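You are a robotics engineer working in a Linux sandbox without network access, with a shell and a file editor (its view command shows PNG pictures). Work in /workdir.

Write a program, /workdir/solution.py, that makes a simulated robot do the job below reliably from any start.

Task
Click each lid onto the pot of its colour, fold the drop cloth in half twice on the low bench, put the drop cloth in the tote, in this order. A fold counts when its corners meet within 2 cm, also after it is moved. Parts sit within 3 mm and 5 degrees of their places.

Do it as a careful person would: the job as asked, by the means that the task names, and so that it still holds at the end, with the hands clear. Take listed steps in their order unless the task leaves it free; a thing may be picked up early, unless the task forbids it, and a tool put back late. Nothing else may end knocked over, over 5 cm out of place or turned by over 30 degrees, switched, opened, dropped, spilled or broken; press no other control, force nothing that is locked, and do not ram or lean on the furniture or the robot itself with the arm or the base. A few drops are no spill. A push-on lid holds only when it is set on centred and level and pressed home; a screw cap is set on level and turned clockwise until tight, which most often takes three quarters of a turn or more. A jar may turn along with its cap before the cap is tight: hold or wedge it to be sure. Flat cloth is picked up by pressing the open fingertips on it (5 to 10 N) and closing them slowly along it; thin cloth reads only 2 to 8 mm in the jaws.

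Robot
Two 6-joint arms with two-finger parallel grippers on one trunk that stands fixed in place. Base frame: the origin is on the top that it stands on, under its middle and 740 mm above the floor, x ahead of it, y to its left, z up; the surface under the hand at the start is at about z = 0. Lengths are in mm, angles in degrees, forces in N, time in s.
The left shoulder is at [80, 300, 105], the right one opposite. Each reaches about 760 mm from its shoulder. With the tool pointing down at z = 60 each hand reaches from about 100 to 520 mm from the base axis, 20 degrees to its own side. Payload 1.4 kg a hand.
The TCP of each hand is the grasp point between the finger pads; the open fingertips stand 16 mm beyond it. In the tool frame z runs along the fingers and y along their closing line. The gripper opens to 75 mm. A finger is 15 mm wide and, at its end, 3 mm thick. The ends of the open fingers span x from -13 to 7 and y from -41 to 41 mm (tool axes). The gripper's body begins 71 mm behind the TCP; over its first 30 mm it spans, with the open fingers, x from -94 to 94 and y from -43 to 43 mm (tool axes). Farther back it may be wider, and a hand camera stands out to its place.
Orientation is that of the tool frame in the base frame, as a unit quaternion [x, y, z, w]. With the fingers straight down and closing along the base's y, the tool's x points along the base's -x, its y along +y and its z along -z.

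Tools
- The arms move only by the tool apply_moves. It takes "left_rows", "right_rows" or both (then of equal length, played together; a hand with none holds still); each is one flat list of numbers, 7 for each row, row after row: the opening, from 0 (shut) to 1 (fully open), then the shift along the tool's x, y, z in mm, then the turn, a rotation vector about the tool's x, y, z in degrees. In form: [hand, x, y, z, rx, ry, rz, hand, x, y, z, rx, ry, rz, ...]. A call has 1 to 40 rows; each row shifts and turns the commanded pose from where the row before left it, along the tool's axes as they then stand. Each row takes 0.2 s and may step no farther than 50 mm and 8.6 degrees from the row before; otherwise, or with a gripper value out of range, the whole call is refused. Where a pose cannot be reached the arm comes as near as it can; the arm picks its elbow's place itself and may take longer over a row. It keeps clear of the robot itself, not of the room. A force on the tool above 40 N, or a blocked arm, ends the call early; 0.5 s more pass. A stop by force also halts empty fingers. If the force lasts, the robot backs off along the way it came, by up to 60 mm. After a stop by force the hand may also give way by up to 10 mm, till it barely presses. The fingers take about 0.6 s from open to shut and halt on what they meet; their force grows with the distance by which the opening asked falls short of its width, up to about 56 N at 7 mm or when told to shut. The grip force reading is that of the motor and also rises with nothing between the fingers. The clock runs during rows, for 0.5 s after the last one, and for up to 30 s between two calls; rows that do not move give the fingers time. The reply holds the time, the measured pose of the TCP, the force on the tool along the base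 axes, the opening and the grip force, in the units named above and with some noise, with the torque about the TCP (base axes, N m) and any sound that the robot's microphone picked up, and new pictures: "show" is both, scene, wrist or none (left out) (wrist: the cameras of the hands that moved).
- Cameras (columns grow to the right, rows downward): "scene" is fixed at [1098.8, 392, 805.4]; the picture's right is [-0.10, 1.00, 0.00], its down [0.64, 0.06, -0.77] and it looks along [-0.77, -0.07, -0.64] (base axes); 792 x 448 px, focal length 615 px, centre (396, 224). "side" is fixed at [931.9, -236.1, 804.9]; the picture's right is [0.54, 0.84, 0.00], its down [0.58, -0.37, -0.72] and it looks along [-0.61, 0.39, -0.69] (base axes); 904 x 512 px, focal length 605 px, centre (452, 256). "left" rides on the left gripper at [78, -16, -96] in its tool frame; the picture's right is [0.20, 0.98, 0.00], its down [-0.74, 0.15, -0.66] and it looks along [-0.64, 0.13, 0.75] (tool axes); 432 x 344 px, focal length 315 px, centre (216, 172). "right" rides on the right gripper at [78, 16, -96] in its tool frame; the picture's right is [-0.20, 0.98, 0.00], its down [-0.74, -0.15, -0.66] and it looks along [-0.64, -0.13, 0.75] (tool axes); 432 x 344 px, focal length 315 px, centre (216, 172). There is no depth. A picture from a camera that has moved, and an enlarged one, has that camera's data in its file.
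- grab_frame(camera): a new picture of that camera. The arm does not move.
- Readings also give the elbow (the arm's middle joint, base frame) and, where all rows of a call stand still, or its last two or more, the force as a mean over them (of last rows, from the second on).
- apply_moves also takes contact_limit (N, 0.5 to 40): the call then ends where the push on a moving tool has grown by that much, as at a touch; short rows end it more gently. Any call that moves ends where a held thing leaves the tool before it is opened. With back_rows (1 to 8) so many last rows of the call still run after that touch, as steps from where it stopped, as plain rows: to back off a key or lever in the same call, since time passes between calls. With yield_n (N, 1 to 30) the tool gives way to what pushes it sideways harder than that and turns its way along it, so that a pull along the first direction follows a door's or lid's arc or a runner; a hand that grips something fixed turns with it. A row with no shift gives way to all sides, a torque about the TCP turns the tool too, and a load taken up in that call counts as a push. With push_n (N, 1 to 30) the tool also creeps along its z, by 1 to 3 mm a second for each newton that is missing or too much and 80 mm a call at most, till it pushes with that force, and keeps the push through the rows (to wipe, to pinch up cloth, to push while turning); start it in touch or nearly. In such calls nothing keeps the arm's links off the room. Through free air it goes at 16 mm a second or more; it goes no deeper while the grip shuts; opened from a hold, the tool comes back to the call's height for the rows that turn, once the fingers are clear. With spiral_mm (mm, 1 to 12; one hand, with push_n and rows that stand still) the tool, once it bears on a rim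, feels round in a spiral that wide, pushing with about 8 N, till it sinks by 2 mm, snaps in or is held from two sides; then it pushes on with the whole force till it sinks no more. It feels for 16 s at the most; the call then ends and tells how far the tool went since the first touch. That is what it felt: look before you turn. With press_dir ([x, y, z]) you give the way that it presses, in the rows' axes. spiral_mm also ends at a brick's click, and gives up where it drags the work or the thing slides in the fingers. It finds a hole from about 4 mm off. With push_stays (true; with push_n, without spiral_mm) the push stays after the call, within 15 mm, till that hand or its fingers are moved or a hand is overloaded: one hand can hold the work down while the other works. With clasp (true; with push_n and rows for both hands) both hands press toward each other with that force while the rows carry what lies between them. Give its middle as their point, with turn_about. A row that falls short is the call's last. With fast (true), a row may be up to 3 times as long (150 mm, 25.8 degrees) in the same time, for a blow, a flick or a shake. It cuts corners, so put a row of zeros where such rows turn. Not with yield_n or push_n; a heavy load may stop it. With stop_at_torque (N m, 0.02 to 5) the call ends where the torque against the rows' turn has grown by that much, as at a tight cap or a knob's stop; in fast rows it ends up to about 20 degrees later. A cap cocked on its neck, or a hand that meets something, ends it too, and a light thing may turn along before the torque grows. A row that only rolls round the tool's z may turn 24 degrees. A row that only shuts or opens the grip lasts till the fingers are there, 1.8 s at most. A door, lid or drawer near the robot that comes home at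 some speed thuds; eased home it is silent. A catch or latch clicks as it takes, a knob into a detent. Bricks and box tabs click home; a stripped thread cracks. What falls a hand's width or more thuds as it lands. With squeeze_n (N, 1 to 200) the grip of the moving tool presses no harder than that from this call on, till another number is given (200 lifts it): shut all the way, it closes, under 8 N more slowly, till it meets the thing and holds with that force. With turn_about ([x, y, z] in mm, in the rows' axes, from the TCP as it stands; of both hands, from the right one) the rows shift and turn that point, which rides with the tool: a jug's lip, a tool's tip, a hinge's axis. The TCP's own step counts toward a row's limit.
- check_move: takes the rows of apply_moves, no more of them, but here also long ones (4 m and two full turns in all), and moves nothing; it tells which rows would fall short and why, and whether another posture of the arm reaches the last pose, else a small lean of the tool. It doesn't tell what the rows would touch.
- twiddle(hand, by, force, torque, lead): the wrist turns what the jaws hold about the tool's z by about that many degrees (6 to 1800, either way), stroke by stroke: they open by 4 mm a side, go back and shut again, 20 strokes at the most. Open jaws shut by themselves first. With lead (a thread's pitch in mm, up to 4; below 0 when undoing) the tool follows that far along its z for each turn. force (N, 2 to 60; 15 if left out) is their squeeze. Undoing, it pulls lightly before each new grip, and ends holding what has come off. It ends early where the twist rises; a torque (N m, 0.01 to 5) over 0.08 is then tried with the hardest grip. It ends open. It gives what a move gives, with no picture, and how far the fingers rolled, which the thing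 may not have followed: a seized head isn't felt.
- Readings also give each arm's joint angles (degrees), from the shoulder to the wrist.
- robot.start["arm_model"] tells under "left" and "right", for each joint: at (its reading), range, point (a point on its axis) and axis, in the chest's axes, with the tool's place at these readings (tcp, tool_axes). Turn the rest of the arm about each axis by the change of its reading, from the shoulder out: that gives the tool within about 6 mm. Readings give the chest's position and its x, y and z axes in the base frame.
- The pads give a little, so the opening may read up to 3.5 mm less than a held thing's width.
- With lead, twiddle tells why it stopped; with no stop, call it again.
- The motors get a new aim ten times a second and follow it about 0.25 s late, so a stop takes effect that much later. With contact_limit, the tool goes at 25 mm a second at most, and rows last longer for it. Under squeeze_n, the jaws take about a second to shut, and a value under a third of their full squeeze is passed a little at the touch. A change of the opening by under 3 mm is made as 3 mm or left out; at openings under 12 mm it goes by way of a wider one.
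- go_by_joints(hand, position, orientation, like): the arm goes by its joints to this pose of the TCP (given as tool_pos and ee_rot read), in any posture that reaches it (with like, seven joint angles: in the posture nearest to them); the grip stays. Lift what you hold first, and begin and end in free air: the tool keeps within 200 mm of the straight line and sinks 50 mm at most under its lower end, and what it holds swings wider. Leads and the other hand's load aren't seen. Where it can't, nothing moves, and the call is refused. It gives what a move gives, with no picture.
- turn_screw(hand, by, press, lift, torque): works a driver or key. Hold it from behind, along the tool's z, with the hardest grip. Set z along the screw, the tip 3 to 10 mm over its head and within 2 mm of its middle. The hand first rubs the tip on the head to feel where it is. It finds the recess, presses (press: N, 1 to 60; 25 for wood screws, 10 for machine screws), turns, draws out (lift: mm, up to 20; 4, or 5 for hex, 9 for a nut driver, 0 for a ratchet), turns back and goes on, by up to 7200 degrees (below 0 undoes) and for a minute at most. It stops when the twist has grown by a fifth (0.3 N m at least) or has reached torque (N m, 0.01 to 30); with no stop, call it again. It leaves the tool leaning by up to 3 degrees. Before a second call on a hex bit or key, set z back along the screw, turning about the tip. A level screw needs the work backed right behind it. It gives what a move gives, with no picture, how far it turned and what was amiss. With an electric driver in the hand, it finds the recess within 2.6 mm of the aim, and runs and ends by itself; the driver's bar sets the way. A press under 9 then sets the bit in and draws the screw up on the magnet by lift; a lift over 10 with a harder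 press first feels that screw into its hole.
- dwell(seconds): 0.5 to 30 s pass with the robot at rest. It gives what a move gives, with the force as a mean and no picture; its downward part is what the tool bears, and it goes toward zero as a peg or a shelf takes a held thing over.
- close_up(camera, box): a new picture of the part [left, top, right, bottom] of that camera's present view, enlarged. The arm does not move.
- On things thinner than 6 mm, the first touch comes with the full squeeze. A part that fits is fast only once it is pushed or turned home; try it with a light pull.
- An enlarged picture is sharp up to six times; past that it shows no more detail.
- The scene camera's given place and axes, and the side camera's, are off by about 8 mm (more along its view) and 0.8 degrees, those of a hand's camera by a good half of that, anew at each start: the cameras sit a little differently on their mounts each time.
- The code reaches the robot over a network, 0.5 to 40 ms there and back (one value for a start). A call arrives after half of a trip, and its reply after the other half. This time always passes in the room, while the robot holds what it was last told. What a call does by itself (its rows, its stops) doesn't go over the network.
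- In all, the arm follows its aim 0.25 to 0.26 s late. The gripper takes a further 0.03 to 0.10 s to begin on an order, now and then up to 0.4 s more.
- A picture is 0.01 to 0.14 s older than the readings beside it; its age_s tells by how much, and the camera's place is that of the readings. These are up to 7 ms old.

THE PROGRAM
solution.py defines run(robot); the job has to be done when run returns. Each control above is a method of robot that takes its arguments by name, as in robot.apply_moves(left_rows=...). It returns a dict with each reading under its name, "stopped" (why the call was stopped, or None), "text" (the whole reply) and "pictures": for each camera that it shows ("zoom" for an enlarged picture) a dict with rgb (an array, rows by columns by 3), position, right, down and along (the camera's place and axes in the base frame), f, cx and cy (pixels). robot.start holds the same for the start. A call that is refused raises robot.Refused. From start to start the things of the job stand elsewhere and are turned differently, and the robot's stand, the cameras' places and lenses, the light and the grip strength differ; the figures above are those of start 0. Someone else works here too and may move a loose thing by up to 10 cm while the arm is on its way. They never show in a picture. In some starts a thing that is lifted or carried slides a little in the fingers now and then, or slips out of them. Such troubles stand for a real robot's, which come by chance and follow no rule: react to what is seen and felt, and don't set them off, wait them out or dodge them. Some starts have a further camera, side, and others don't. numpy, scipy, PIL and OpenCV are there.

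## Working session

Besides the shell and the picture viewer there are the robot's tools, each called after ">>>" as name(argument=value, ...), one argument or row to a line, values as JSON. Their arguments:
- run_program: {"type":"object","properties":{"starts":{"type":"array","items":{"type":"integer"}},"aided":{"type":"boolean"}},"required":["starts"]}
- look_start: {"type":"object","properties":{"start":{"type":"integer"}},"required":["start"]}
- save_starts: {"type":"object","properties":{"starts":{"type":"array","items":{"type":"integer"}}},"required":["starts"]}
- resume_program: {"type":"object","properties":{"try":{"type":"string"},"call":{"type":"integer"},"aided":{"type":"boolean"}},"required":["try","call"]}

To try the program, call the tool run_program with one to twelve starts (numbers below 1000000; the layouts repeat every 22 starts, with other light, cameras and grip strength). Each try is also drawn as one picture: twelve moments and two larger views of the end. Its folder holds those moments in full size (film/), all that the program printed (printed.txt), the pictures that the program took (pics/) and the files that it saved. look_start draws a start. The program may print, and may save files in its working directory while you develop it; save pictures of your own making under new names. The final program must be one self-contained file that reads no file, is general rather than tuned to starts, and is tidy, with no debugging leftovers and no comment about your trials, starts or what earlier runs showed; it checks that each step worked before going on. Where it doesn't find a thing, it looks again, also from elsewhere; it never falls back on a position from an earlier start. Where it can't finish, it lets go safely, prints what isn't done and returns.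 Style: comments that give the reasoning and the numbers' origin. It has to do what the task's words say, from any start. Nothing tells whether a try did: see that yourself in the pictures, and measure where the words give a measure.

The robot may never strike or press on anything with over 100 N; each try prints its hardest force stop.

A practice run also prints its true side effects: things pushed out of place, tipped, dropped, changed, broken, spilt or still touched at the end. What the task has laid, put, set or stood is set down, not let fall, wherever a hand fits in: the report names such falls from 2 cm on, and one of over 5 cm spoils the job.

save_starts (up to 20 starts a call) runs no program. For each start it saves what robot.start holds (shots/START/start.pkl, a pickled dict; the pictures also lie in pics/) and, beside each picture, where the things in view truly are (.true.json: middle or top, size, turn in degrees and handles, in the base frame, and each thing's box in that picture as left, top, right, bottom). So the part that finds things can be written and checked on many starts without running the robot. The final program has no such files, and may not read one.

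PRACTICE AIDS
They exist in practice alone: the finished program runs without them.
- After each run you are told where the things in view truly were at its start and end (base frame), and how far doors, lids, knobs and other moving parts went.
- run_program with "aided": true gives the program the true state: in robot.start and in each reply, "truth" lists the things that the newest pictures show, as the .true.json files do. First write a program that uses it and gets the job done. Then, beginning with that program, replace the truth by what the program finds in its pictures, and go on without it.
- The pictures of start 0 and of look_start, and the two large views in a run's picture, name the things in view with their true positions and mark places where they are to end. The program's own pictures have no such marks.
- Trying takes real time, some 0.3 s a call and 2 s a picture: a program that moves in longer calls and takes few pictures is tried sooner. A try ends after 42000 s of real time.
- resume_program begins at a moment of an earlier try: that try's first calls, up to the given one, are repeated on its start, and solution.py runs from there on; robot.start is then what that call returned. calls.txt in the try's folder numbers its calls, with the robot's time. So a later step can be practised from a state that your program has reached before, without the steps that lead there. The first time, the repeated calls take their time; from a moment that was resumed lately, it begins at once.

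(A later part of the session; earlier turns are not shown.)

```bash
cd /workdir; python3 - <<'E'
import glob,os,re,time
print('saved in-tote moments:')
for f in sorted(glob.glob('runs/*/in.pkl')):
    d=os.path.dirname(f);L=[l for l in open(d+'/printed.txt') if re.search(r'saved? .*\bin\b|\bin\b.*sav',l)]
    print(d,[l.strip()[:60] for l in L][:4])
print('single runs lately (wall s, first and last call):')
from collections import Counter
ds=sorted(glob.glob('runs/1*_start*'));c=Counter(d[5:8] for d in ds)
for d in ds:
    if c[d[5:8]]==1 and os.path.exists(d+'/calls.txt'):
        L=open(d+'/calls.txt').read().splitlines()
        print(d,int(os.path.getmtime(d+'/printed.txt')-os.path.getmtime(d+'/solution.py')),L[:1],L[-1:],'|',open(d+'/printed.txt').readline()[:50].strip())
E
cat dev/devtools.py | cut -c1-170; ls -t exp | head -5
```

```text
saved in-tote moments:
runs/060_start4 ['saved in after own call 37']
runs/089_start19 ['saved in after own call 263']
runs/096_start19 ['saved in after own call 264']
runs/097_start19 ['saved in after own call 224']
runs/098_start19 ['saved in after own call 59']
runs/099_start19 ['saved in after own call 107']
runs/100_start19 ['saved in after own call 45']
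runs/103_start6 ['saved in after own call 1025']
runs/104_start27 ['saved in after own call 709']
runs/104_start40 ['saved in after own call 640']
runs/108_start19 ['File "solution.py", line 3584, in save']
runs/112_start19 ['saved in after own call 390']
runs/116_start46 ['saved in after own call 1160']
runs/116_start47 ['saved in after own call 736']
runs/116_start49 ['saved in after own call 614']
runs/116_start51 ['saved in after own call 1270']
runs/116_start52 ['saved in after own call 882']
runs/116_start55 ['saved in after own call 827', 'saved in after own call 1402']
runs/116_start57 ['saved in after own call 540']
runs/116_start59 ['saved in after own call 531']
runs/116_start63 ['saved in after own call 839']
runs/117_start72 ['saved in after own call 696']
runs/117_start75 ['saved in after own call 658']
runs/117_start76 ['saved in after own call 1116']
runs/117_start87 ['saved in after own call 1086']
runs/121_start89 ['saved in after own call 945']
runs/121_start93 ['saved in after own call 562']
runs/121_start95 ['saved in after own call 738']
single runs lately (wall s, first and last call):
runs/100_start19 175 ['1 3.8 s apply_moves'] ['457 698.9 s close_up'] | saved in after own call 45
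runs/102_start0 19 ['1 1.8 s apply_moves'] ['17 20.3 s apply_moves'] | limit
runs/105_start19 901 ['1 3.8 s apply_moves'] ['216 377.2 s grab_frame'] | Traceback (most recent call last):
runs/106_start19 155 ['1 3.8 s apply_moves'] ['437 639.0 s grab_frame'] | saved p after own call 41
runs/107_start19 139 ['1 3.8 s apply_moves'] ['703 1010.9 s grab_frame'] | saved p after own call 40
runs/108_start19 1426 ['1 3.8 s apply_moves'] ['618 943.0 s apply_moves'] | saved once after own call 153
runs/109_start19 506 ['1 3.8 s apply_moves'] ['325 554.7 s apply_moves'] | Traceback (most recent call last):
runs/110_start19 0 ['1 3.8 s apply_moves'] ['628 943.2 s apply_moves'] | 
runs/111_start19 340 ['1 3.8 s apply_moves'] ['305 514.8 s apply_moves'] | saved once after own call 52
runs/112_start19 2063 ['1 3.8 s apply_moves'] ['779 1203.0 s close_up'] | saved once after own call 55
runs/113_start19 542 ['1 3.8 s apply_moves'] ['309 524.2 s apply_moves'] | saved once after own call 54
runs/114_start19 1568 ['1 3.8 s apply_moves'] ['521 862.6 s apply_moves'] | saved once after own call 122
runs/115_start19 841 ['1 3.8 s apply_moves'] ['372 614.7 s go_by_joints'] | Traceback (most recent call last):
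runs/118_start66 0 ['1 1.4 s apply_moves'] ['1 1.4 s apply_moves'] | 
runs/119_start66 0 ['1 1.4 s apply_moves'] ['1 1.4 s apply_moves'] | 
runs/120_start66 3 ['1 1.4 s apply_moves'] ['2 4.9 s dwell'] | (1799007084.600323, 82945.841262914) 1.97183394432
runs/122_start89 1 ['1 2.0 s apply_moves'] ['1 2.0 s apply_moves'] | clock check
runs/124_start89 1 ['1 2.0 s apply_moves'] ['1 2.0 s apply_moves'] | clock check
runs/125_start89 1 ['1 2.0 s apply_moves'] ['1 2.0 s apply_moves'] | clock check
import pickle, time, traceback, sys, os
np.set_printoptions(precision=1, suppress=True, linewidth=170)
_take = Mover.take
def take(self, reply):
    _take(self, reply)
    extra = [l for l in reply['text'].split('\n') if not any(l.startswith(a) for a in ('clock', 'stops so far', 'left_', 'right_', 'chest', 'left joints', 'right joints',
    if (extra or reply['stopped']) and not os.environ.get('QUIET'): note('   !', reply['clock'], reply['stopped'], [e[:150] for e in extra])
Mover.take = take
def slim(r):
    return dict(r, pictures={c: dict(p, rgb=int(p['rgb'].sum(dtype=np.int64))) for c, p in r.get('pictures', {}).items()})
class Recorder:
    def __init__(s, robot):
        s._r = robot; s.start = robot.start; s.Refused = robot.Refused; s.n = 0
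        s._f = open('replies.pkl', 'wb'); pickle.dump(('start', {}, slim(robot.start)), s._f); s.truth = robot.start.get('truth')
    def __getattr__(s, name):
        def call(**k):
            r = getattr(s._r, name)(**k); s.n += 1; CALLS[0] = s.n
            pickle.dump((name, k, slim(r)), s._f); s._f.flush()
            if r.get('truth'): s.truth = r['truth']
            return r
        return call
def run(robot):
    main(robot if type(robot).__name__ == 'Replay' else Recorder(robot))
LOG = []
def note(*a):
    line = ' '.join('%.2f' % x if isinstance(x, float) else str(x) for x in a)
    if os.environ.get('QUIET'): return
    if os.path.basename(os.getcwd()) == 'dev': print(line)
    else: open('notes.txt', 'a').write('%d: %s\n' % (CALLS[0], line))
CALLS = [0]
class _P(pickle.Pickler):
    def persistent_id(s, o):
        if isinstance(o, type) and globals().get(o.__name__) is o and o.__module__ == _P.__module__: return o.__name__
        if isinstance(o, Recorder): return 'robot'
def save(m, name='state', **more):
    m.__dict__.update(more)
    for s in [*m.wide.values(), *m.mounts.values()]: s.__dict__.pop('scores', None); s.__dict__.pop('tints', None)
    _P(open(name + '.pkl', 'wb')).dump(dict(m.__dict__, sightings=[])); print('saved', name, 'after own call', CALLS[0])
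def load(robot, run, kind, name='state'):
    import glob
    class U(pickle.Unpickler):
        def persistent_load(s, n): return robot if n == 'robot' else globals()[n]
    d = U(open(glob.glob('/workdir/runs/%s*/%s.pkl' % (run, name))[0], 'rb')).load()
    m = kind.__new__(kind); m.__dict__.update(d)
    for u in m.cameras.values(): u.expected = u.value.copy(); u.give = u.give * 0.05
    return m
def cloth(m, text=''):
    t = [t for t in m.robot.truth if t['name'] == 'drop cloth']
    if not t: print(text, 'cloth not in view'); return None
    c = np.array(t[0]['own_corners']); print(text, 't=%.0f' % m.reply['clock'], c.astype(int).tolist(), 'sides', norm(c - np.roll(c, -1, 0)), 'open', t[0]['lies_open'], '
def peek(m, text='', box=None):
    n = 'side' if 'side' in m.wide else 'scene'
    m.robot.grab_frame(camera=n); return cloth(m, text)
def keep(m, shot, tag=''):
    if os.path.basename(os.getcwd()) == 'dev' or not m.robot.truth: return
    t = [t for t in m.robot.truth if t['name'] == 'drop cloth']
    d = dict(rgb=shot.rgb, place=shot.place, axes=shot.axes, f=shot.f, centre=shot.centre, hidden=np.packbits(shot.hidden > 0), hand=isinstance(shot, HandShot), tag=tag, 
             corners=np.array(t[0]['own_corners']) if t else None, middle=t[0]['centre'] if t else None)
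    pickle.dump(d, open('kept.pkl', 'ab'))
def _corner_repr(self):
    return '%s(%s in %.0f angle %.0f straight %.2f hems %s)' % ('Blunt' if self.blunt else 'Corner', self.place[:2], self.inward / DEG, self.angle / DEG, self.straight, s
Corner.__repr__ = _corner_repr
_x.py
util.py
m_twist.py
m_skim.py
m_match.py
```

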